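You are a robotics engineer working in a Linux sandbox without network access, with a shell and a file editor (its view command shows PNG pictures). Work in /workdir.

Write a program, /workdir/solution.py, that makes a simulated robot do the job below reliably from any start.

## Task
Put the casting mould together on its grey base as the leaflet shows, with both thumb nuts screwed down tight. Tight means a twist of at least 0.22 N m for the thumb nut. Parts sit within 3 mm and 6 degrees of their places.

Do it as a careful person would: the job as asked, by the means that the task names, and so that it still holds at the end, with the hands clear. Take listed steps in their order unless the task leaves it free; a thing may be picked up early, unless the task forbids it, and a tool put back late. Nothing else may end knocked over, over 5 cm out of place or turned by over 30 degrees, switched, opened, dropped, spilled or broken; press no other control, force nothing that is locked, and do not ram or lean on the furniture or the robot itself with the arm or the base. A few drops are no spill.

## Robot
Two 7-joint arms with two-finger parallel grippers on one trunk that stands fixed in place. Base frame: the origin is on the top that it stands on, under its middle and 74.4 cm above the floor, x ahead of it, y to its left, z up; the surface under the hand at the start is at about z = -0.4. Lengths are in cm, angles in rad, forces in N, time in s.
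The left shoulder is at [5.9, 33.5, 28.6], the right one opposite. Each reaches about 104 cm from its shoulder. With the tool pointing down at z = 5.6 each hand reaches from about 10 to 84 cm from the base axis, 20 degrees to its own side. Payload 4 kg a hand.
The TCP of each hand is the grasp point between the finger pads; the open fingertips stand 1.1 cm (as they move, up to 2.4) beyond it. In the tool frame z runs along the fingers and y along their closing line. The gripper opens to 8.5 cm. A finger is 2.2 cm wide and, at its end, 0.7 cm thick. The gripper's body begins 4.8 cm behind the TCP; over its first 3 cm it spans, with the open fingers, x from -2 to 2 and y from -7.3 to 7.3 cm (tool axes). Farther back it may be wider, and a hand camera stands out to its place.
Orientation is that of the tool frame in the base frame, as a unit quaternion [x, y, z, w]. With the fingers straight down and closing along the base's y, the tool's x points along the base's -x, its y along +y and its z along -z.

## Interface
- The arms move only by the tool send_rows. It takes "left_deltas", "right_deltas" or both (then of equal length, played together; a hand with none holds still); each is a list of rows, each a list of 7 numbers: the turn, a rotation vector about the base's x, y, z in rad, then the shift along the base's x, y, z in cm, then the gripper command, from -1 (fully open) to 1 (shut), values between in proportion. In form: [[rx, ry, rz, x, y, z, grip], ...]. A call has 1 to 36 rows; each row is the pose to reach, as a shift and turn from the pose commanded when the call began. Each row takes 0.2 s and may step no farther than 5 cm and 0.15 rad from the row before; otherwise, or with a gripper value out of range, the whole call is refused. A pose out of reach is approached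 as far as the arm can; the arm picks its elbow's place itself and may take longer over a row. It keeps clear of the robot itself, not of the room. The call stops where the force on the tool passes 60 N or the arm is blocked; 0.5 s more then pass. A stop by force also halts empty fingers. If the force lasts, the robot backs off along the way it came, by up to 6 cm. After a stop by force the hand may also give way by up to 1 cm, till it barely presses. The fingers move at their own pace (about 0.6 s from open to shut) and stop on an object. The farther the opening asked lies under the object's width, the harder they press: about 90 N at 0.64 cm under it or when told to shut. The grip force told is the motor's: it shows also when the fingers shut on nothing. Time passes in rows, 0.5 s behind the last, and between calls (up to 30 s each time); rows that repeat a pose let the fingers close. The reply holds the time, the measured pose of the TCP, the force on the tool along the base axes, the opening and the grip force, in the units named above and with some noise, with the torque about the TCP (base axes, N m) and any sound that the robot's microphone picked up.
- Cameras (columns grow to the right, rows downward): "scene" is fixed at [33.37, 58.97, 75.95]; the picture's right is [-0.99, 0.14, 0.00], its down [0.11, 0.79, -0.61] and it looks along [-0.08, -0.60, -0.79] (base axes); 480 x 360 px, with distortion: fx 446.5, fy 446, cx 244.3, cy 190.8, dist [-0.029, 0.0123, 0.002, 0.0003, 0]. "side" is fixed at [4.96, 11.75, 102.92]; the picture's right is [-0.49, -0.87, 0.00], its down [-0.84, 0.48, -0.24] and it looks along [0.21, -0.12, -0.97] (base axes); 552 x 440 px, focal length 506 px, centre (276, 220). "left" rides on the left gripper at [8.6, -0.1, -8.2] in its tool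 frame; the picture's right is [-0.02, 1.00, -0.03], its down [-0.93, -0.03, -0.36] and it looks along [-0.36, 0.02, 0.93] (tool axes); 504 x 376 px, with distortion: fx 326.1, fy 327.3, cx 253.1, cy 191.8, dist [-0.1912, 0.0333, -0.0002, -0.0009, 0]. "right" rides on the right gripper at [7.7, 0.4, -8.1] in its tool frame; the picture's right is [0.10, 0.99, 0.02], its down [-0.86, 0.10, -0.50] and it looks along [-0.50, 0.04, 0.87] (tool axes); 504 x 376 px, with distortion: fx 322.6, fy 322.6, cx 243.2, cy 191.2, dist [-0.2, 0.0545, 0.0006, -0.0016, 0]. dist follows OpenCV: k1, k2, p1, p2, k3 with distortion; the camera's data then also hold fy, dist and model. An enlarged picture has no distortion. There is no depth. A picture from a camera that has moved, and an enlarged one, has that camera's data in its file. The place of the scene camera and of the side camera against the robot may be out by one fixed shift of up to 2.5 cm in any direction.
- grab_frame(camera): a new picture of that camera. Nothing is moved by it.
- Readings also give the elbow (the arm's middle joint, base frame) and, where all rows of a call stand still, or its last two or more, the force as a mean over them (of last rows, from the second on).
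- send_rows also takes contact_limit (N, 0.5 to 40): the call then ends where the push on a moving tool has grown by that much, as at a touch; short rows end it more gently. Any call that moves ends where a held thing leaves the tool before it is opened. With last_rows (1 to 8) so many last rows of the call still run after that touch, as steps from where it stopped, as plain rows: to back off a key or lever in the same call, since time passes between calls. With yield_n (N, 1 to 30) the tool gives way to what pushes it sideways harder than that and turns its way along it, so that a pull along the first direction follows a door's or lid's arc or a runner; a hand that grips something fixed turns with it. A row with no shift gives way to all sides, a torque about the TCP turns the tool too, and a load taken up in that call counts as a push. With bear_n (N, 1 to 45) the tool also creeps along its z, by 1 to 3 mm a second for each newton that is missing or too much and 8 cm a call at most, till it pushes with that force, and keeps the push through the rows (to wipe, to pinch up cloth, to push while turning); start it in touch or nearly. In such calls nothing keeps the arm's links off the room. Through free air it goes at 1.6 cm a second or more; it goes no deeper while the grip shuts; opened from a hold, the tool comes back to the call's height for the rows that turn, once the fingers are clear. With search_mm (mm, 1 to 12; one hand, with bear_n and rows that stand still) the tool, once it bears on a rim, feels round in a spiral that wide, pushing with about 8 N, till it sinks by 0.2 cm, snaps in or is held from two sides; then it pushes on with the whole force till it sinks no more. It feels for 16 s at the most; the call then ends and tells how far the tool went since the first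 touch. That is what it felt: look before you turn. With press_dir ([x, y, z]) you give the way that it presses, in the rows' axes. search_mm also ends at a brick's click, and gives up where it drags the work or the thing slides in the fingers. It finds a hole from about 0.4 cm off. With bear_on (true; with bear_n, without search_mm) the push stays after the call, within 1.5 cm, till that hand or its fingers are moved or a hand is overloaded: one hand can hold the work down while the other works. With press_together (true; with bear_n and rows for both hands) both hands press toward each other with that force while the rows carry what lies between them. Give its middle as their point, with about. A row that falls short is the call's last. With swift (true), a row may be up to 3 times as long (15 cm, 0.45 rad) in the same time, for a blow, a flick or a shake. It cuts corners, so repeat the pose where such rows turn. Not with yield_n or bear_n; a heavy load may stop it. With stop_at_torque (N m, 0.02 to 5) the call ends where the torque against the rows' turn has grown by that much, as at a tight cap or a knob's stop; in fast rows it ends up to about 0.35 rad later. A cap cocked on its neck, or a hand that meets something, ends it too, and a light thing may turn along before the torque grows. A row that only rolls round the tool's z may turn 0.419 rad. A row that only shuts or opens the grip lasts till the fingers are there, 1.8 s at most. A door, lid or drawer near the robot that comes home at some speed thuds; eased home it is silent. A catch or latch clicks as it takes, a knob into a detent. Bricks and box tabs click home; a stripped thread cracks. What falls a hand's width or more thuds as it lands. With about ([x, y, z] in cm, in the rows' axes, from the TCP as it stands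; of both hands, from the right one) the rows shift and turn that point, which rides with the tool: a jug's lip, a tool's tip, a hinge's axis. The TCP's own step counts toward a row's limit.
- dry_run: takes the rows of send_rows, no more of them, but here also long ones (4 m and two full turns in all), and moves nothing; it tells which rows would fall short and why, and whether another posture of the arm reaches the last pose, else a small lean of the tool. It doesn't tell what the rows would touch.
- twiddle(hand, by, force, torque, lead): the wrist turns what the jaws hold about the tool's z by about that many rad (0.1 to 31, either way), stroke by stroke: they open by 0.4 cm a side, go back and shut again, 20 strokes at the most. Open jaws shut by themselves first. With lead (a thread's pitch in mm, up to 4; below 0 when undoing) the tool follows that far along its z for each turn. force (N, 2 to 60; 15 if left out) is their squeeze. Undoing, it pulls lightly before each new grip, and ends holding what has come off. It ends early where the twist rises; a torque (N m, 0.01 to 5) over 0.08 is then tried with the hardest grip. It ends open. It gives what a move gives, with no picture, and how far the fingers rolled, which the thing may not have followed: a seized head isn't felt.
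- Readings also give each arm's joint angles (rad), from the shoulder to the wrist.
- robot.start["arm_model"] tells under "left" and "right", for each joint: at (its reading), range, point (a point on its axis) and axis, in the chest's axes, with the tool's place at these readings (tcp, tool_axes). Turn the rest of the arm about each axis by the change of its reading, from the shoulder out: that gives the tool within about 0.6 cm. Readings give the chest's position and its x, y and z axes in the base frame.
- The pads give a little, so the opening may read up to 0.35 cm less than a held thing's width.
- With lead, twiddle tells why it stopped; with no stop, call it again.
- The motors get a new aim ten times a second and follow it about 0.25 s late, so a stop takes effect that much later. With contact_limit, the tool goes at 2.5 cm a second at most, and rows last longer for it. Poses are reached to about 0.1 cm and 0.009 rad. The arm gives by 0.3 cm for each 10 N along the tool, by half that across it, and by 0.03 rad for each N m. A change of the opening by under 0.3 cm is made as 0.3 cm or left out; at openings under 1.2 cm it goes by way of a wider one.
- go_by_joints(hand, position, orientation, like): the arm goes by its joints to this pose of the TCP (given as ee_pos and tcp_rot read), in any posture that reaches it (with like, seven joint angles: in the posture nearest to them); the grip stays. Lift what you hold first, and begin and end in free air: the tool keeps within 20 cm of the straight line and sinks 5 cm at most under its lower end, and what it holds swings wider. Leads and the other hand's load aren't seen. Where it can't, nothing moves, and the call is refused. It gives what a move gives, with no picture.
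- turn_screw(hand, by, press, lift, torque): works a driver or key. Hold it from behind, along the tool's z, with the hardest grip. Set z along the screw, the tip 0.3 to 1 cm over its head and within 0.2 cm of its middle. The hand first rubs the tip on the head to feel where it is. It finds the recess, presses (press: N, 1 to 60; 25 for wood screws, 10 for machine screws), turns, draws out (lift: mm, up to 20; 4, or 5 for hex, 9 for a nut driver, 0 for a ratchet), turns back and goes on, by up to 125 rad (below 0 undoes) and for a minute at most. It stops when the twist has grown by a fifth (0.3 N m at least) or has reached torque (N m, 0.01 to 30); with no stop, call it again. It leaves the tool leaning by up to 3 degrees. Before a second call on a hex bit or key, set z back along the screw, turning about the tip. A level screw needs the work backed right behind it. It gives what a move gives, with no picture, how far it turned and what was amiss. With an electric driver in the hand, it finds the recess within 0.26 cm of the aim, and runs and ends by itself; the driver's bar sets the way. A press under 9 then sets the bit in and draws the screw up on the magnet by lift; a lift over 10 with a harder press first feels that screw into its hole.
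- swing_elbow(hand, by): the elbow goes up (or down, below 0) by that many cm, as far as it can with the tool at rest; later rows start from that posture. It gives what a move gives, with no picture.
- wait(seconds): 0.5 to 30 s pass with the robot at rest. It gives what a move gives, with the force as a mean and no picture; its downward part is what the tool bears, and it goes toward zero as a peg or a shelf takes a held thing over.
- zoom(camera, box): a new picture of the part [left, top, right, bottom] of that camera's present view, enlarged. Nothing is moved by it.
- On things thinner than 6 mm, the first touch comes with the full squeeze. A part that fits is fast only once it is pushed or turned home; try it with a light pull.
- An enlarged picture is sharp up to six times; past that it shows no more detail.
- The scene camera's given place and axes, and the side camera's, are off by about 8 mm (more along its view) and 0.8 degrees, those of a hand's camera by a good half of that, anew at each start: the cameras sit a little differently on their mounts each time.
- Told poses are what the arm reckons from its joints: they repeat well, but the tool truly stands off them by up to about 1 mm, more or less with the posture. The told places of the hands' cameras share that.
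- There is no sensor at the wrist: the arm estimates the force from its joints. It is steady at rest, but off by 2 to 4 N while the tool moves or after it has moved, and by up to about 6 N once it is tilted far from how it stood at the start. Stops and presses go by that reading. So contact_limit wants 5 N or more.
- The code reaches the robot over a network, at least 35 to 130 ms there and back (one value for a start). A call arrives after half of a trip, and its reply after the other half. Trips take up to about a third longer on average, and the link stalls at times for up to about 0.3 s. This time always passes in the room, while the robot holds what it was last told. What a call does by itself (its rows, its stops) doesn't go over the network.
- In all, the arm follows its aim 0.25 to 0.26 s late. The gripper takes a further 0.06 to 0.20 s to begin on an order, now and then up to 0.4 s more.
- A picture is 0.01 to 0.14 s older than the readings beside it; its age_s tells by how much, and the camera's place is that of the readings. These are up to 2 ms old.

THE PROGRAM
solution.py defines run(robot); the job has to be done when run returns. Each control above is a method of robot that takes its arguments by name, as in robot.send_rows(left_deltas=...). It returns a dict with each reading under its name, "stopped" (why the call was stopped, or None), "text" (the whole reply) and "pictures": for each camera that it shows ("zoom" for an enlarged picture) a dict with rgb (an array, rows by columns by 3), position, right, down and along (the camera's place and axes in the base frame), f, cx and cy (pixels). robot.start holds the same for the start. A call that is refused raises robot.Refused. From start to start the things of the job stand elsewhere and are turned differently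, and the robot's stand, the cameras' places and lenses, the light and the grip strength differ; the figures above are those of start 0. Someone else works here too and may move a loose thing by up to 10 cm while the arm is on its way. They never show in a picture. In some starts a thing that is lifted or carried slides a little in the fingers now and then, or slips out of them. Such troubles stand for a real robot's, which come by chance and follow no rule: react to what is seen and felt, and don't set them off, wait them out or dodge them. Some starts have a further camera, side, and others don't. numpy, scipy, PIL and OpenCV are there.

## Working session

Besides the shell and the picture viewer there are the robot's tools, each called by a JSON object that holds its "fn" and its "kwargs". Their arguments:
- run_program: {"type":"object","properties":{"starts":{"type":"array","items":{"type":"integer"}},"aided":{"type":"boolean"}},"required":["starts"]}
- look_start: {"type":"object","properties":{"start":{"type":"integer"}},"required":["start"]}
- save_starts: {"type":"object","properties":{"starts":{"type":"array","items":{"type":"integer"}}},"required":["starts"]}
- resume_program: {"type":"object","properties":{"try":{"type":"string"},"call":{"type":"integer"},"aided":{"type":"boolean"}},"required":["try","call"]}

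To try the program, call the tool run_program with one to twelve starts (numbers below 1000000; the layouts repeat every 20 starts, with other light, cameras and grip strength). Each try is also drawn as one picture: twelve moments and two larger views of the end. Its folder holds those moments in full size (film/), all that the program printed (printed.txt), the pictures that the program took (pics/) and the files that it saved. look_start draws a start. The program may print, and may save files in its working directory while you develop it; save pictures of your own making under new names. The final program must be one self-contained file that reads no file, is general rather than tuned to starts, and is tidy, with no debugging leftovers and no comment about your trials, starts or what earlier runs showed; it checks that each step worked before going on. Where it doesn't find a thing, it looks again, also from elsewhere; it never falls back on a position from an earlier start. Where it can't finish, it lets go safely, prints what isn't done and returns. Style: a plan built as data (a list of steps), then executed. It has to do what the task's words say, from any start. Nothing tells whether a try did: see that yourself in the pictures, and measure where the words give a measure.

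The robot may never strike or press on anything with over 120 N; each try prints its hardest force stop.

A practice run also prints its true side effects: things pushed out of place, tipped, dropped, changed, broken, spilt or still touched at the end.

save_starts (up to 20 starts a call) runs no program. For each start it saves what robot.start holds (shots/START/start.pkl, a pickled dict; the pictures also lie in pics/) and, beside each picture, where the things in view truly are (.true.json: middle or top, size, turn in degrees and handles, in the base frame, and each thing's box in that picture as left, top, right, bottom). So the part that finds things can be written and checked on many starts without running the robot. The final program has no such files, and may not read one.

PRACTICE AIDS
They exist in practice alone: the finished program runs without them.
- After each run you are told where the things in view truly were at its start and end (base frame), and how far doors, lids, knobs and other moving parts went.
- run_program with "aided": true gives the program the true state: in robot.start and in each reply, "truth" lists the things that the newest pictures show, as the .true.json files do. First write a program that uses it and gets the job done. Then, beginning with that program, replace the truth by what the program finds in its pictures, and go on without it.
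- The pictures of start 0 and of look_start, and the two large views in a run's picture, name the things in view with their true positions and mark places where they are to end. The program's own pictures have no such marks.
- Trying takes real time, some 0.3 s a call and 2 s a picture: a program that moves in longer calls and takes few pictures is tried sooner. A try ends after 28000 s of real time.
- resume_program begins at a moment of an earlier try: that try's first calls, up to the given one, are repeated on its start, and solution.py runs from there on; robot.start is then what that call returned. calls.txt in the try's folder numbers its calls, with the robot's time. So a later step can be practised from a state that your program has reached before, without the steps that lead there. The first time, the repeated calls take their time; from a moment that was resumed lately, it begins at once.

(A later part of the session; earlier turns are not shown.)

```bash
cd /workdir; grep " X " runs/025_start12/log.txt | cut -c1-260; cat dev/tail_x.py
```

```text
610 1501 X 0 0.0 shut d -0.020,-0.002 F -0.2,-4.2,2.9 Tz 0.02 q7 -1.20 
611 1504 X 0 0.0 roll d -0.020,-0.096 F 1.8,1.7,0.3 Tz -0.04 q7 -1.28 
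612 1505 X 0 0.0 roll d -0.040,-0.192 F 2.9,-0.2,3.7 Tz 0.11 q7 -1.36 
613 1507 X 0 0.0 roll d -0.050,-0.291 F 1.6,-4.7,1.0 Tz 0.18 q7 -1.45 
614 1508 X 0 0.0 roll d -0.050,-0.398 F 2.3,-3.7,-0.5 Tz 0.27 q7 -1.54 
615 1510 X 0 0.0 roll d -0.080,-0.495 F 2.5,1.0,0.1 Tz 0.30 q7 -1.62 
623 1519 X mould turned -0.210
629 1541 X 0 0.35 shut d 0.010,0.000 F 0.6,-2.6,1.1 Tz 0.34 q7 -0.64 
630 1542 X 0 0.35 pressed d 0.000,-0.000 F 0.1,-1.2,7.9 Tz -0.33 q7 -0.64 
631 1544 X 0 0.35 roll d 0.020,-0.081 F 3.4,-3.5,5.8 Tz 0.46 q7 -0.71 
632 1546 X 0 0.35 roll d 0.000,-0.190 F 1.7,-3.1,1.9 Tz 0.58 q7 -0.80 
633 1548 X 0 0.35 roll d -0.020,-0.283 F 3.0,-4.5,4.0 Tz 0.46 q7 -0.88 
634 1550 X 0 0.35 roll d -0.050,-0.384 F 1.3,-1.9,9.4 Tz 0.50 q7 -0.96 
635 1551 X 0 0.35 roll d -0.080,-0.487 F 2.5,-3.9,1.0 Tz 0.34 q7 -1.05 
643 1561 X mould turned -0.279
649 1580 X 1 0.35 shut d 0.020,0.000 F -0.4,-3.9,3.3 Tz 0.06 q7 -0.95 
650 1581 X 1 0.35 pressed d 0.020,0.000 F -2.4,-6.2,10.3 Tz 0.20 q7 -0.95 
651 1582 X 1 0.35 roll d 0.020,-0.099 F -1.6,-5.5,7.4 Tz 0.14 q7 -1.03 
652 1584 X 1 0.35 roll d 0.000,-0.192 F -1.9,-6.1,9.6 Tz 0.19 q7 -1.10 
653 1586 X 1 0.35 roll d -0.010,-0.292 F -1.2,-4.1,8.7 Tz 0.03 q7 -1.19 
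654 1589 X 1 0.35 roll d 0.000,-0.394 F -1.9,1.4,2.8 Tz 0.12 q7 -1.27 
655 1590 X 1 0.35 roll d -0.010,-0.494 F -0.9,-1.9,10.6 Tz 0.05 q7 -1.35 
660 1596 X mould turned -0.005
665 1604 X 1 0.0 shut d 0.030,-0.000 F 0.6,-2.5,0.9 Tz 0.14 q7 -0.60 
666 1606 X 1 0.0 roll d 0.020,-0.093 F 1.0,-3.7,3.6 Tz -0.22 q7 -0.68 
667 1607 X 1 0.0 roll d 0.040,-0.187 F -2.0,-0.1,0.5 Tz 0.28 q7 -0.76 
668 1609 X 1 0.0 roll d 0.020,-0.290 F -0.3,-3.1,0.1 Tz 0.33 q7 -0.84 
669 1611 X 1 0.0 roll d 0.010,-0.385 F -0.1,-0.4,5.3 Tz 0.28 q7 -0.92 
670 1613 X 1 0.0 roll d 0.000,-0.484 F -1.4,2.1,0.9 Tz 0.20 q7 -1.00 
675 1617 X mould turned -0.034

RESUME = ('024_start12', 604)
def _probe(w):
    for k, press in ((0, 0.0), (0, 0.35), (1, 0.35), (1, 0.0)):
        nut = w.scene.all_of(NUT)[k]
        grasp = cheapest(w.nut_grasps(nut)); hand = grasp.hand
        w.reach_nut(grasp); w.eyes.check_nut(hand, nut); y0 = yaw_of(w.scene.base.pose)
        middle = (nut.pose @ grasp.grip)[:3, 3]
        hand.sink(shift(middle) @ turn(yaw_of(hand.pose @ DOWN) * Z) @ DOWN, 0.3)
        p0 = hand.pose
        def show(tag, r=None): log('X', k, press, tag, 'd', f2(difference(p0, hand.pose)[[2, 5]], 3), 'F', f2(hand.read('contact_force'), 1), 'Tz %.2f' % hand.read('ft_torque')[2], 'q7 %.2f' % hand.joints[6], (r or {}).get('stopped') or '')
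        hand.grip(0); show('shut')
        if press: hand.send(np.array([[0, 0, -press, 0, 0, 0]] * 3)); show('pressed')
        for i in range(5):
            r = hand.send(np.outer(np.arange(1, 6) * 0.02, [0, 0, 0, 0, 0, -1]), stop_at_torque=0.6); show('roll', r)
            if abs(hand.read('ft_torque')[2]) > 0.8: break
        hand.asked = grasp.width + GAPE; hand.leave()
        try: w.eyes.check_nut(hand, nut)
        except Setback: w.eyes.find_mould()
        log('X mould turned %.3f' % (yaw_of(w.scene.base.pose) - y0))
def _run(robot): _probe(Worker(robot))
```

```bash
cd /workdir; wc -l src/*.py; cat src/g_job.py
```

```text
   245 src/a_geom.py
   157 src/b_kit.py
   205 src/c_vision.py
   272 src/d_arm.py
   253 src/e_find.py
   540 src/f_scene.py
   700 src/g_job.py
  2372 total


# ---------------------------------------------------------------- looking

# Where the cameras stand and what they look at, to cover the table.
LOOKOUTS = [("right", (32, -14, 40), (30, -24)), ("right", (22, -8, 38), (10, -14)),
            ("right", (32, 5, 40), (34, 5)), ("left", (30, 34, 40), (30, 32)),
            ("left", (22, 10, 38), (10, 14))]
MORE_LOOKOUTS = [("left", (22, 48, 36), (12, 44)), ("left", (36, 22, 36), (42, 24)),
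                 ("right", (38, -20, 36), (44, -24)), ("right", (28, -28, 36), (24, -38))]
# The last joint's angle, the tool's lean and its height over the base, for calibration.
CALIBRATION_VIEWS = [(2.4, 0, 20), (2.4, 0, 12), (1.2, 0.5, 12), (0, 0, 12), (0, -0.45, 14), (-1.6, 0.2, 12)]


Lead = namedtuple("Lead", "merit pose")


def best_first(leads):
    return sorted(leads, key=lambda lead: -lead.merit)


class Eyes:
    """Finds things with the hand cameras and keeps the scene up to date."""

    def __init__(self, hands, scene, pilot):
        self.hands, self.scene, self.pilot = hands, scene, pilot
        self.drift = np.zeros(3)  # a look that is repeated is taken from a little elsewhere

    def move_on(self):
        self.drift = self.pilot.random.uniform(-6, 6, 3) * (1, 1, 0)

    def overview(self, name, eye, target):
        """Four enlarged pictures from about that place; none if the arm can't get there."""
        hand = self.hands[HANDS.index(name)]
        stance = self.pilot.viewpoint(hand, hand.facing(eye + self.drift, (*target, 0) + self.drift))
        if not stance:
            return []
        self.pilot.go(hand, stance)
        return [hand.picture(low, low + 0.52) for low in 0.48 * np.array([(0, 0), (1, 0), (0, 1), (1, 1)])]

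    def survey(self):
        """Finds the base and the mat, calibrates the cameras, and notes where the parts lie."""
        scene = self.scene
        stops = [pictures for lookout in LOOKOUTS if (pictures := self.overview(*lookout))]
        found, scale = spot_base(stops if self.drift.any() else stops[-3:], 1.8)
        self.move_on()
        if found.support < 0.5:
            raise Setback("the base was not found")
        scene.base, scene.scale, scene.parts = Part(None, Shape(*base_model(), scale), found.pose), scale, []
        scene.furnish(*spot_mat(stops, scene.table - 0.5))
        self.calibrate()
        for picture in itertools.chain(*stops):
            picture.hand.correct(picture)
        scene.furnish(*spot_mat(stops, scene.table))
        corner = scene.mat @ shift(scene.edges[1] * Y)
        if picture := self.look_at(apply(corner, np.array([-3, 7, 2])), 9):
            scene.furnish(scene.mat, scene.edges, scene.leaflet, spot_neighbour(picture, corner))
        scene.shapes = {kind: Shape(*kind.model(), scene.scale) for kind in KINDS}
        scene.parts = [Part(kind, scene.shapes[kind], scene.base.pose, astray=True)
                       for kind in KINDS for _ in seats_of(kind)]
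        for kind in KINDS:
            self.spot(kind, stops)
        for lookout in MORE_LOOKOUTS:
            if any(part.astray for part in scene.parts) and (pictures := self.overview(*lookout)):
                for kind in filter(scene.strays, KINDS):
                    self.spot(kind, [pictures])
        self.spot_rack(stops)

    def calibrate(self):
        scene, sightings = self.scene, []
        for hand in self.hands[::-1]:
            greys = []
            for view in CALIBRATION_VIEWS[::1 if hand.joints[6] > 0.4 else -1]:
                stance = self.calibration_stance(hand, *view)
                if not stance:
                    continue
                self.pilot.go(hand, stance)
                picture = hand.picture_of(scene.base.pose[None, :3, 3], 9)
                found = fit(scene.base.shape, scene.base.pose, [picture], (1.2, 1.2, 1.8, 0.02, 0.02, 0.06))
                found = closely(scene.base.shape, found.pose, [picture], (1, 1, 1, 0.1, 0.1, 0.1))
                if found.support > 0.75:
                    sightings.append((hand.name, picture.told, inverse(picture.pose) @ found.pose))
                    greys.append(grey_of(found.pose, scene.scale, picture))
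            if len(greys) < 3:
                raise Setback(f"the {hand.name} camera saw too little of the base")
            hand.balance = hand.balance * 90 / np.median(greys, 0)
        pose, scene.scale, corrections = calibrate(sightings, scene.scale)
        scene.base = Part(None, Shape(*base_model(), scene.scale), pose)
        scene.table = pose[2, 3] - BASE_THICKNESS * scene.scale
        for hand in self.hands:
            hand.correction = corrections[hand.name]

    def calibration_stance(self, hand, roll, tilt, height):
        middle = self.scene.base.pose[:3, 3]
        sideways = np.cross(Z, unit((middle - hand.chain.points[0]) * (1, 1, 0)))
        for lean in (0, 0.3, 0.6):
            poses = [shift(middle + height * Z) @ turn(lean * sideways) @ turn(yaw * Z) @ DOWN @ turn(tilt * Y)
                     for yaw in np.arange(16) * PI / 8]
            stances = [self.pilot.viewpoint(hand, [pose]) for pose in poses]
            stance = cheapest(s._replace(cost=abs(s.joints[6] - roll)) for s in stances if s)
            if stance and stance.cost < 0.7:
                return stance
        return None

    def standing_height(self, kind):
        return self.scene.table + self.scene.shapes[kind].half[2] + kind.plate * RACK_FLOOR * self.scene.scale

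    def stands(self, part):
        """Whether a part stands upright on the table or in the rack."""
        upright = abs(part.pose[2, 2]) if part.kind.reversible else part.pose[2, 2]
        return upright > 0.99 and abs(part.pose[2, 3] - self.standing_height(part.kind)) < 0.4

    def spot(self, kind, stops):
        """Finds the missing parts of a kind, as far as the pictures show them standing upright."""
        scene, shape = self.scene, self.scene.shapes[kind]
        hidden = [scene.floor(RACK_TOP * scene.scale)] if kind.plate else []
        found = []
        for pictures in stops:
            matches = standing_matches(kind, shape, pictures, self.standing_height(kind),
                                       area_around(pictures[0].eye, 38))
            for score, pose in [match for match in matches if self.vacant(kind, match[1])][:6]:
                result = fit(shape, pose, pictures, (0.25, 0.25, 0.1, 0, 0, 0.3 / np.linalg.norm(shape.half[:2])),
                             hidden + scene.things() + scene.stand)
                if result.support > 0.72 and result.share > 0.4:
                    found.append((score + result.support, result.pose))
        for _, pose in sorted(found, key=lambda pair: -pair[0]):
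            if scene.strays(kind) and self.vacant(kind, pose):
                scene.note(scene.strays(kind)[0], pose)

    def spot_rack(self, stops):
        """Finds the rack under the plates; a plate that is not in it is to be looked for there."""
        scene, shape = self.scene, Shape(*rack_model(), self.scene.scale)
        plates = [part for part in scene.parts if part.kind.plate]
        poses = [plate.pose for plate in plates if not plate.astray]
        if len(poses) < 3:
            raise Setback("the rack was not found")
        inner = min(poses, key=lambda pose: sum(distance(pose, other) for other in poses))
        pictures = min(stops, key=lambda pictures: distance(pictures[0].pose, inner))
        fits = [fit(shape, inner @ shift(0, y, scene.table - inner[2, 3]), pictures,
                    (0.3, 0.3, 0, 0, 0, 0.03), scene.solids()) for y in RACK_SLOTS * scene.scale]
        scene.rack = Part(None, shape, max(fits, key=lambda found: found.support).pose)
        for plate in plates:
            if plate.astray or distance(plate.pose, scene.rack.pose) > shape.reach:
                plate.pose, plate.astray = scene.rack.pose, True

    def vacant(self, kind, pose):
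        """Whether a part can be here: not in another thing, nor among the neighbour's round caps."""
        if kind.turns == 0 and (inverse(self.scene.mat) @ pose)[1, 3] > self.scene.edges[1]:
            return False
        return clearance(np.array([[*pose[:3, 3], 0.7]]), self.scene.things() + self.scene.stand) > 0

    def look_at(self, target, reach, flaw=lambda ray: 12 * (1 - ray[2])):
        """A picture of what lies within reach of a target, from above unless flaw() says otherwise."""
        hand = self.pilot.look(target, flaw)
        return hand and hand.picture_of(target[None], reach)

    def places_round(self, pose):
        """Places that cover the table, from that pose outward."""
        scene, (right, left) = self.scene, self.scene.edges
        grid = apply(scene.mat, np.array([(x, y, 3) for x in (-2, -17, -32, -47)
                                          for y in np.linspace(right + 5, left + 3, 7)]))
        here = np.r_[pose[:2, 3], scene.table + 3]
        return [here, *sorted(grid + self.drift, key=lambda place: np.linalg.norm(place - here))]

    def find_mould(self):
        """Finds the mould again after it has been pushed about."""
        scene, mould, span = self.scene, self.scene.mould(), np.arange(-13, 13.1, 0.5)
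        shifts = np.array([(x, y, 0) for x in span for y in span])
        self.move_on()
        if picture := self.look_at(scene.base.pose[:3, 3] + self.drift, 24):
            field, rough = spread(sharp_lines(picture.rgb), 4), []
            for pose in (scene.base.pose @ turn(yaw * Z) for yaw in np.arange(-PI / 2, PI / 2, 0.04)):
                scores = glance(mould, pose, shifts, picture, field)
                rough.append(Lead(scores.max(), shift(shifts[scores.argmax()]) @ pose))
            found = max((fit(mould, pose, [picture], (0.6, 0.6, 0.1, 0, 0, 0.05), scene.solids(scene.built()))
                         for _, pose in best_first(rough)[:12]), key=lambda found: found.evidence)
            if found.support > 0.55 and found.share > 0.5:
                scene.move_mould(raised(found.pose, scene.base.pose[2, 3] - found.pose[2, 3]))
                scene.base.astray = False

    def search(self, part):
        """Looks all over the table for a part that may lie in any attitude."""
        scene = self.scene
        self.move_on()
        for place in self.places_round(part.pose):
            leads = [lead.pose for lead in self.leads(part, self.views(part, place, 9), []) if lead.merit > 0.2]
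            for _ in range(2):
                near = [lead for lead in leads if distance(lead, leads[0]) < 4]
                leads = [lead for lead in leads if distance(lead, leads[0]) >= 4]
                if near and (pose := self.confirm(part, near[:4])) is not None:
                    for other in scene.parts:
                        inside = clearance(skin(other.solids(), 0.7), part.shape.solids(pose)) < -0.3
                        other.astray |= inside and other.seat is None
                    scene.note(part, pose)
                    return
        part.missed += 1

    def views(self, part, place, border):
        """Pictures of a place from above and, if that one is promising, from two more sides."""
        things, rays, backdrops = self.scene.things([part]), [], []
        points = place + np.c_[circle(1, count=6), np.ones(6)]

        def flaw(ray):
            hidden = np.any([solid.hides(points, place + 35 * ray, 0) for solid in things], 0).mean()
            return 5 * hidden + sum(16 * abs(ray @ other - 0.72) for other in rays) if rays else 12 * (1 - ray[2])

        while len(rays) < 3 and (picture := self.look_at(place, part.shape.reach + border, flaw)):
            rays.append(unit(picture.eye - place))
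            backdrops.append(Backdrop(picture, place, self.scene, part))
            if not backdrops[0].promising():
                return []
        return backdrops

    def possible(self, part, pose, error):
        """Whether, within that error, a part rests so on something, and is not another one of its kind."""
        scene = self.scene
        if any(alike(part.kind, other.pose, pose @ flip, 1.2, 0.4) for other in scene.known() for flip in WAYS_UP
               if other.kind is part.kind):
            return False
        return abs(clearance(skin(part.shape.solids(pose), 0.8), [scene.floor(), *scene.things([part])])) < error

    def tumble(self, part, pose, backdrops):
        """Fits a part whose pose is only roughly known in every respect."""
        pictures = [backdrop.picture for backdrop in backdrops]
        for slack in (1.0, 0.4):
            pose = fit(part.shape, pose, pictures, slack * np.repeat((0.6, 0.2), 3), self.scene.solids([part])).pose
        scores, shares = np.transpose([b.verdict(self.snap(part, pose, b.picture).pose) for b in backdrops])
        return Lead(scores @ shares / (0.8 * shares + 0.2).sum(), pose)

    def snap(self, part, pose, picture):
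        """Fits a part to one picture, by no more than a camera's place may be out."""
        return fit(part.shape, pose, [picture], (0.25, 0.25, 0.2, 0, 0, 0.01), self.scene.solids([part]),
                   pointing(pose[:3, 3], picture.eye))

    def way_up(self, part, pose, pictures):
        """How much the pictures speak for a pose, and against the same one turned over."""
        if part.kind.reversible:
            return 0
        telling, solids, total = part.shape.unlike(FLIP), self.scene.solids([part]), 0
        for picture in pictures:
            seen, lines = self.snap(part, pose, picture).pose, sharp_lines(picture.rgb)
            weight = unit(apply(inverse(pose), picture.eye))[1] ** 2 if part.kind.plate else 0.2
            for sign, flip in zip(BOTH, WAYS_UP):
                for trace in traces_of(telling, seen @ flip, [picture], solids, seen):
                    found = trace.on(spread(lines, max(1.2, 0.04 * trace.zoom))) > 0.2
                    total += sign * weight * trace.weights @ (found - 0.5)
        return total

    def leads(self, part, backdrops, guesses):
        """The poses, the guesses among them, at which the pictures seem to show a part; the likeliest first."""
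        rough, guesses = [], list(guesses)
        for backdrop in backdrops:
            for pose in tumbled_matches(part.kind, backdrop, 300):
                shifts = np.outer(np.arange(-9, 9.1, 0.3), unit(backdrop.picture.eye - pose[:3, 3]))
                scores = sum(glance(part.shape, pose, shifts, b.picture, b.field) for b in backdrops)
                rough.append(Lead(scores.max(), shift(shifts[scores.argmax()]) @ pose))
        for _, pose in best_first(rough)[:500]:
            fresh = len(guesses) < 14 and not any(alike(part.kind, pose, other, 1.2, 0.35) for other in guesses)
            if fresh and self.possible(part, pose, 1.8) and max(b.tint(pose) for b in backdrops) > 0.15:
                guesses.append(pose)
        leads = best_first(self.tumble(part, pose, backdrops) for pose in guesses)
< truncated lines 270-380 >
...   found = self.refit(nut, self.mould_pictures(hand, nut, 0.4), (0.1, 0.1, 0.5, 0, 0, 0))
        if found.support < 0.45:
            nut.seat, nut.astray = None, True
            raise Setback("a thumb nut does not show on its stud")
        nut.pose = found.pose
        return self.scene.gap_under(nut)


# ---------------------------------------------------------------- the work

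# Where a part is tried in turn, round the place at which it should go in.
PROBES = [(0, 0), (0, 0), (0.06, 0), (-0.06, 0), (0, 0.06), (0, -0.06), *circle(0.12, count=8)]
ATTITUDES = [turn(vector) for vector in (0 * X, PI * X, PI / 2 * X, -PI / 2 * X, PI / 2 * Y, -PI / 2 * Y)]
TRIES = 12
HOLDING_FORCE = 20
FREE_TWIST, SNUG_TWIST, ENOUGH_TWIST, FIRM_TWIST, TIGHT_TWIST = 0.07, 0.13, 0.26, 0.33, 0.45  # N m


class Worker:
    """Carries out the steps of the plan."""

    def __init__(self, robot):
        readings = dict(robot.start)
        self.hands = [Hand(robot, name, readings) for name in HANDS]
        self.scene = Scene(self.hands)
        self.pilot = Pilot(self.hands, self.scene)
        self.eyes = Eyes(self.hands, self.scene, self.pilot)

    def carry_out(self, step):
        """Works at a step, again and again after setbacks; tells whether it got done."""
        last = None
        for _ in range(TRIES):
            try:
                for hand in sorted(self.hands, key=lambda hand: bool(hand.load)):
                    hand.leave()
                for hand in self.hands if isinstance(last, Refusal) else ():
                    self.pilot.park(hand)
                step.action(self, *step.arguments)
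                return True
            except Setback as setback:
                print(f"{step.what}: {setback}")
                last = setback
        return False

    def look_over(self):
        self.eyes.survey()

    def take_stock(self, kind):
        """Looks for the mould and for the parts of a kind, as far as their places are in doubt."""
        scene = self.scene
        if scene.base.astray:
            self.eyes.find_mould()
        for part in scene.strays(kind):
            if part.missed < 2:
                self.eyes.search(part)
        if scene.base.astray:
            raise Setback("the mould was not found")

    def fill_seats(self, kind, seats):
        """Fits all parts of a kind."""
        scene, rise = self.scene, kind.entry * self.scene.scale + 1.5
        for _ in range(8 * len(seats)):
            self.take_stock(kind)
            places = [scene.base.pose @ seat for seat in scene.open_seats(kind)]
            if not places:
                return
            if hand := next((hand for hand in self.hands if hand.load), None):
                self.place(hand, places, rise)
            else:
                self.fetch(kind, places, rise)
        raise Setback(f"no grip on a {kind.name} served")

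    def fetch(self, kind, places, rise):
        """Takes up a part, a fallen one first; one that can't be gripped where it lies is pushed free."""
        loose = self.scene.loose(kind)
        fallen = [part for part in loose if not self.eyes.stands(part)]
        for parts in filter(None, (fallen, [part for part in loose if part not in fallen])):
            if grasp := (self.pilot.grasp(parts, places, rise, TILTS[:1] if kind is NUT else TILTS)
                         or self.pilot.grasp(parts, self.scene.spots(parts[0]), 3.0) or self.pilot.salvage(parts)):
                return self.pick(grasp)
            if shove := self.pilot.shove(parts[0]):
                return self.push(parts[0], shove)
        for part in loose:
            part.astray = True
        raise Setback(f"a {kind.name} can't be reached" if loose else f"no {kind.name} was found")

    def place(self, hand, places, rise):
        """Fits the held part; one that can't go in as it is held is put down or passed on instead."""
        pilot, part = self.pilot, hand.load
        hand.attempts += 1
        if hand.attempts > 3:
            self.put_aside(hand)
        elif (part.kind is not NUT or hand.hold[2, 2] < -0.995) and (access := pilot.put(hand, places, rise)):
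            self.insert(hand, access)
        elif access := pilot.put(hand, self.scene.spots(part), 3.0):
            self.set_down(hand, access)
        elif meeting := pilot.meeting(hand, places, rise):
            self.hand_over(hand, meeting)
        else:
            self.put_aside(hand)

    def push(self, part, shove):
        hand = shove.hand
        hand.grip(0)
        self.pilot.enter(hand, shove.access)
        hand.move(shove.access.gate, 1.8)
        part.astray = True
        hand.sink(shove.access.place @ shift(-fingertip(0) * Z), 0.3)
        hand.sink(shift(SHOVE_LENGTH * shove.way) @ hand.pose, 0.3, -shove.way)
        hand.move(shift(-0.8 * shove.way) @ hand.pose)
        hand.leave()

    def pick(self, grasp):
        hand, part, access = grasp.hand, grasp.part, grasp.access
        part.pose = access.place
        hand.grip(WIDEST)
        self.pilot.enter(hand, access)
        self.eyes.check_loose(hand, part, 0.6)
        hand.grip(grasp.width + GAPE)
        hand.move(shift(3 * access.way) @ part.pose @ grasp.grip, 1.8)
        self.eyes.check_loose(hand, part, 0.3)
        part.astray = True
        self.take(grasp)
        part.astray = False
        hand.leave()

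    def take(self, grasp):
        """Brings the open fingers round a part and shuts them on it."""
        hand, part = grasp.hand, grasp.part
        goal = part.pose @ grasp.grip
        hand.sink(goal, 0.3, grasp.access.way)
        if distance(hand.pose, goal) > 0.45:
            raise Setback(f"the fingers met something on the way to a {part.kind.name}")
        hand.grip(0)
        if not hand.feels(grasp.width):
            hand.asked = min(max(grasp.width, hand.opening) + GAPE, WIDEST)
            raise Setback(f"the fingers missed a {part.kind.name}")
        hand.load, hand.hold, hand.width, hand.attempts = part, grasp.grip, grasp.width, 0

    def hand_over(self, giver, meeting):
        grasp, part = meeting.take, giver.load
        taker = grasp.hand
        self.pilot.enter(giver, meeting.give)
        taker.grip(WIDEST)
        self.pilot.join(taker, grasp.access)
        giver.move(meeting.give.place @ giver.hold, 1.8)
        self.eyes.sight_spot(giver, None, 0.7)
        taker.grip(grasp.width + GAPE)
        taker.move(part.pose @ grasp.grip @ shift(-4 * Z), 1.8)
        self.eyes.sight_spot(giver, None, 0.3)
        self.take(grasp)
        self.release(giver)
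        giver.leave()
        taker.leave()

    def lower(self, hand, access, entry, sight):
        """Lowers the held part into the place that sight() gives, and feels round where it catches."""
        part = hand.load
        self.pilot.enter(hand, access)
        self.pilot.watch(hand, part, hand.hold)
        height, misses = entry * self.scene.scale, 0
        hand.move(raised(sight(0.7), height + 1.2) @ hand.hold, 1.0)
        while misses < len(PROBES):
            place = moved(sight(0.3), np.r_[PROBES[misses], 0, 0, 0, 0])
            hand.move(raised(place, height + 0.6) @ hand.hold, 0.3)
            hand.sink(raised(place, -0.3) @ hand.hold, 0.16)
            reached = part.pose[2, 3] - place[2, 3]
            if reached < 0.15:
                return
            misses, height = 0 if reached < height - 0.3 else misses + 1, reached
            hand.move(raised(hand.pose, 1.0), 0.5)
        raise Setback(f"a {part.kind.name} does not go in")

    def release(self, hand):
        hand.load = None
        hand.grip(hand.opening + 1.0)

    def set_down(self, hand, access):
        entry = hand.load.kind.plate * (RACK_TOP - RACK_FLOOR)
        self.lower(hand, access, entry, lambda slack: self.eyes.sight_spot(hand, access.place, slack))
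        hand.load.pose = access.place
        self.release(hand)
        hand.leave()

    def put_aside(self, hand):
        """Puts the held part down by feel, on whichever face the grip allows, to be looked at anew."""
        part = hand.load
        for attitude in ATTITUDES:
            if access := self.pilot.put(hand, self.scene.spots(part, attitude), 3.0):
                self.pilot.enter(hand, access)
                hand.move(access.gate, 0.5, contact_limit=8)
                hand.sink(raised(access.place, -0.3) @ hand.hold, 0.16)
                part.astray = True
                self.release(hand)
                return hand.leave()
        raise Setback(f"there is no place to put a {part.kind.name} down")

    def insert(self, hand, access):
        part, seat = hand.load, inverse(self.scene.base.pose) @ access.place
        self.lower(hand, access, part.kind.entry, lambda slack: self.eyes.sight_seat(hand, seat, slack))
        part.astray = True
        if part.kind is NUT:
            hand.load = None
            hand.twist(2 * PI, FREE_TWIST, PITCH * self.scene.scale)
        else:
            self.release(hand)
        hand.move(raised(hand.pose, 3), 1)
        self.eyes.check_seated(hand, part)
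        hand.leave()

    def nut_grasps(self, nut):
        """The best grasp of each hand that can turn a nut on its stud."""
        grasps = [grasp for hand in self.hands if (grasp := cheapest(self.pilot.picks(hand, nut, NUT.pinches[0], 0)))]
        if not grasps:
            raise Setback("a thumb nut can't be reached")
        return grasps

    def reach_nut(self, grasp):
        grasp.hand.width = grasp.width
        grasp.hand.grip(grasp.width + GAPE)
        self.pilot.enter(grasp.hand, grasp.access)

    def turn_nut(self, grasp, by, torque):
        hand, middle = grasp.hand, (grasp.part.pose @ grasp.grip)[:3, 3]
        hand.sink(shift(middle) @ turn(yaw_of(hand.pose @ DOWN) * Z) @ DOWN, 0.3)
        return hand.twist(by, torque, PITCH * self.scene.scale)

    def run_down(self, gap):
        """Runs the nuts down to that far above the collar: one tightened alone would lever it up."""
        self.fill_seats(NUT, seats_of(NUT))
        for nut in self.scene.all_of(NUT):
            for torque in (FREE_TWIST, FREE_TWIST, SNUG_TWIST):
                grasp = cheapest(self.nut_grasps(nut))
                self.reach_nut(grasp)
                self.pilot.watch(grasp.hand, nut, grasp.grip)
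                way = self.eyes.check_nut(grasp.hand, nut) - gap
                held = self.turn_nut(grasp, 2 * PI * way / (PITCH * self.scene.scale), torque)
                grasp.hand.leave()
                if self.eyes.check_nut(grasp.hand, nut) < (4 if held else 2) * gap:
                    break
            else:
                raise Setback("a thumb nut does not go down")

    def hold_down(self, hand, access):
        """Presses shut fingers on the base, so that the mould can't turn along with a nut."""
        hand.grip(0)
        self.pilot.join(hand, access)
        hand.move(access.gate, 1.5)
        hand.sink(access.place @ shift(-fingertip(0) * Z), 0.3, access.way)
        hand.sink(raised(hand.pose, -1.2), 0.12)
        hand.send(np.zeros((8, 6)), bear_n=HOLDING_FORCE, press_dir=[0, 0, -1], bear_on=True)

    def tighten(self, *torques):
        """Turns each nut till it holds against the first of the torques that the fingers don't slip under."""
        self.fill_seats(NUT, seats_of(NUT))
        for nut in self.scene.all_of(NUT):
            pairs = [(grasp, self.pilot.brace(grasp)) for grasp in self.nut_grasps(nut)]
            grasp, brace = min(pairs, key=lambda pair: sum(each.cost if each else 50 for each in pair))
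            hand, helper, planned = grasp.hand, self.pilot.other(grasp.hand), self.scene.base.pose
            self.reach_nut(grasp)
            self.eyes.check_nut(hand, nut)
            if distance(planned, self.scene.base.pose) > 0.5:
                raise Setback("the mould has moved")
            if brace:
                self.hold_down(helper, brace)
            held = any(self.turn_nut(grasp, 8, torque) for torque in (torques if brace else torques[-1:]))
            hand.leave()
            helper.leave()
            if not held:
                raise Setback("a thumb nut is not tight yet")

    def check_nuts(self):
        """Looks whether the nuts have come to rest on the collar."""
        for nut in self.scene.all_of(NUT):
            grasp = cheapest(self.nut_grasps(nut))
            self.reach_nut(grasp)
            self.pilot.watch(grasp.hand, nut, grasp.grip)
            if self.eyes.check_nut(grasp.hand, nut) > 0.2:
                raise Setback("a thumb nut is stuck above the collar")

    def stand_back(self):
        for hand in self.hands:
            if hand.load:
                self.put_aside(hand)
        for hand in self.hands:
            self.pilot.park(hand)


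# ---------------------------------------------------------------- the plan
# A seat is (x, y, z, yaw) in the base's frame, in the kit's proportions.

Step = namedtuple("Step", "what action arguments", defaults=((),))
STAND_BACK = Step("take the hands clear", Worker.stand_back)
PLAN = [
    Step("look over the table", Worker.look_over),
    Step("set the square cores on their pegs", Worker.fill_seats,
         (SQUARE_CORE, [(i * CORE_AT, -i * CORE_AT, CORE_HALF, 0) for i in BOTH])),
    Step("set the round cores on their pegs", Worker.fill_seats,
         (ROUND_CORE, [(i * CORE_AT, i * CORE_AT, CORE_HALF, 0) for i in BOTH])),
    Step("stand the posts in their sockets", Worker.fill_seats,
         (POST, [(i * POST_AT, j * POST_AT, 1.5, 0) for i in BOTH for j in BOTH])),
    Step("slide the walls into the posts", Worker.fill_seats,
         (WALL, [(0, i * POST_AT, 2, 0) for i in BOTH] + [(i * POST_AT, 0, 2, PI / 2) for i in BOTH])),
    Step("hang the blue divider in the walls", Worker.fill_seats, (BLUE_DIVIDER, [(0, 0, 2, 0)])),
    Step("cross it with the yellow divider", Worker.fill_seats, (YELLOW_DIVIDER, [(0, 0, 2, PI / 2)])),
    Step("lay the collar over the studs", Worker.fill_seats, (COLLAR, [(0, 0, WALL_TOP + 0.4, 0)])),
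    Step("start the thumb nuts on the studs", Worker.fill_seats,
         (NUT, [(i * STUD_X, 0, COLLAR_TOP + NUT_HALF + NUT_TRAVEL, 0) for i in BOTH])),
    Step("run both nuts down to the collar", Worker.run_down, (0.05,)),
    Step("draw both nuts snug", Worker.tighten, (SNUG_TWIST,)),
    Step("tighten both nuts", Worker.tighten, (TIGHT_TWIST, FIRM_TWIST, ENOUGH_TWIST)),
    Step("try that both nuts hold", Worker.tighten, (FIRM_TWIST, ENOUGH_TWIST)),
    Step("see that both nuts are down on the collar", Worker.check_nuts),
    STAND_BACK,
]


def seats_of(kind):
    return next(step.arguments[1] for step in PLAN if step.arguments[:1] == (kind,))


def run(robot):
    worker = Worker(robot)
    for index, step in enumerate(PLAN):
        if not worker.carry_out(step):
            worker.carry_out(STAND_BACK)
            print("Not done: " + "; ".join(rest.what for rest in PLAN[index:]))
            return
    print("The mould is put together, with both thumb nuts tight.")
```

```bash
cd /workdir; sed -n 268,382p src/g_job.py
```

```text
        leads = self.leads(part, backdrops, guesses) if len(backdrops) > 1 else []
        if not leads or leads[0].merit < 0.35:
            return None
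        overturned = self.way_up(part, leads[0].pose, [backdrop.picture for backdrop in backdrops]) < 0
        return self.settled(part, leads[0].pose @ WAYS_UP[int(overturned)])

    def settled(self, part, pose):
        """The pose made exact where it shows that the part lies level, or on the table."""
        up = pose[2, :3]
        axis = np.round(0.5 * up / np.cos(0.08))
        pose = pose @ turn(np.cross(axis, up))
        if not part.kind.turns:
            pose = pose @ turn(np.arctan2(pose[2, 1], pose[2, 0]) * Z)
        lift = apply(pose, part.shape.points)[:, 2].min() - self.scene.table
        return raised(pose, -lift) if lift < 0.3 else pose

    def refit(self, part, pictures, slack, pivot=None):
        return fit(part.shape, part.pose, pictures, slack, self.scene.solids([part]), pivot)

    def check_loose(self, hand, part, slack):
        """Looks whether a part still lies as it lay, and notes its exact place."""
        picture = hand.picture_of(part.points(), 1 + slack)
        spin = 0.1 * bool(part.kind.turns or abs(part.pose[2, 2]) < 0.99)
        found = self.refit(part, [picture], (slack, slack, 0.02, 0, 0, spin), shift(part.pose[:3, 3]))
        if found.support < 0.5:
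            part.astray = True
            raise Setback(f"a {part.kind.name} is not where it was")
        part.pose = found.pose

    def pictures_at(self, hand, points, border):
        """Pictures of something at a hand's fingers, by its own camera and by the other one."""
        own, other = (viewer.picture_of(points, border) for viewer in (hand, self.pilot.other(hand)))
        other.fingers += own.fingers
        return [own, other]

    def mould_pictures(self, hand, part, slack):
        """Pictures of a part at the mould from both hands, made to agree on where the mould is."""
        scene, mould, pictures = self.scene, self.scene.mould(), []
        others = scene.solids(scene.built()) + (part.solids() if part.astray else [])
        foot = shift(*part.pose[:2, 3], scene.base.pose[2, 3] + 1)
        points = np.vstack([part.points(), apply(foot, np.r_[np.eye(3), -np.eye(3)] * (4, 4, 1))])
        for picture in self.pictures_at(hand, points, 2.5):
            found = fit(mould, scene.base.pose, [picture], (slack, slack, 0.15, 0.002, 0.002, 0.05 * slack),
                        others, foot)
            if found.support > 0.45:
                if not pictures:
                    scene.move_mould(found.pose)
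                picture.reseat(scene.base.pose @ inverse(found.pose))
                pictures.append(picture)
        if not pictures:
            scene.base.astray = True
            raise Setback("the mould is not where it was")
        return pictures

    def check_held(self, hand, pictures, slack):
        """Measures how the part lies in the fingers."""
        part = hand.load
        for slide in (slack, 1.4):
            slip = (slide, 0.15, slide, 0.02, 0.3 * slide, 0.01)
            found = self.refit(part, pictures, slip, hand.pose @ shift(0, 0, 1.5))
            if found.support > 0.5:
                spin = difference(np.eye(4), inverse(found.pose) @ part.pose)[5] * (not part.kind.turns)
                part.pose = found.pose @ turn(spin * Z)
                hand.hold = inverse(part.pose) @ hand.pose
                if self.way_up(part, part.pose, pictures) < -2:
                    hand.hold = FLIP @ hand.hold
                    raise Setback(f"the {part.kind.name} is upside down in the fingers")
                return
        raise Setback(f"the {part.kind.name} does not show in the fingers")

    def sight_spot(self, hand, spot, slack):
        """Measures the held part over a free spot; gives that spot."""
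        self.check_held(hand, self.pictures_at(hand, hand.load.points(), 2), slack)
        return spot

    def sight_seat(self, hand, seat, slack):
        """Measures the held part against the mould; gives the pose at which it will go in."""
        part, scene = hand.load, self.scene
        pictures = self.mould_pictures(hand, part, slack)
        self.check_held(hand, pictures, slack)
        guides = scene.guides(part.shape, seat) if part.kind.plate else []
        for guide in guides:
            found = self.refit(guide, pictures, (0.06, 0.06, 0.01, 0, 0, 0.06 / guide.shape.half[0]))
            if found.support > 0.6 and found.share > 0.3:
                guide.pose = found.pose
        place = scene.base.pose @ seat
        if not guides:
            return place
        arms = np.array([difference(place, guide.pose)[:3] for guide in guides]) * (1, 1, 0)
        plays = np.array([difference(scene.base.pose @ guide.seat, guide.pose)[:3] for guide in guides]) * (1, 1, 0)
        return moved(place, np.r_[plays.mean(0), np.cross(arms, plays).sum(0) / (arms ** 2).sum()])

    def check_seated(self, hand, part):
        """Looks whether a part that was let go sits in its seat."""
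        pictures = self.mould_pictures(hand, part, 0.25)
        found = self.refit(part, pictures, (0.2, 0.2, 0.3, 0.03, 0.03, 0.05 * bool(part.kind.turns)))
        if found.support > 0.5:
            self.scene.note(part, found.pose)
        if part.seat is None:
            part.astray = True
            raise Setback(f"a {part.kind.name} does not sit in its place")

    def check_nut(self, hand, nut):
        """Measures where a nut is on its stud; gives the gap under it."""
        found = self.refit(nut, self.mould_pictures(hand, nut, 0.4), (0.1, 0.1, 0.5, 0, 0, 0))
        if found.support < 0.45:
            nut.seat, nut.astray = None, True
            raise Setback("a thumb nut does not show on its stud")
        nut.pose = found.pose
        return self.scene.gap_under(nut)


# ---------------------------------------------------------------- the work

# Where a part is tried in turn, round the place at which it should go in.
```

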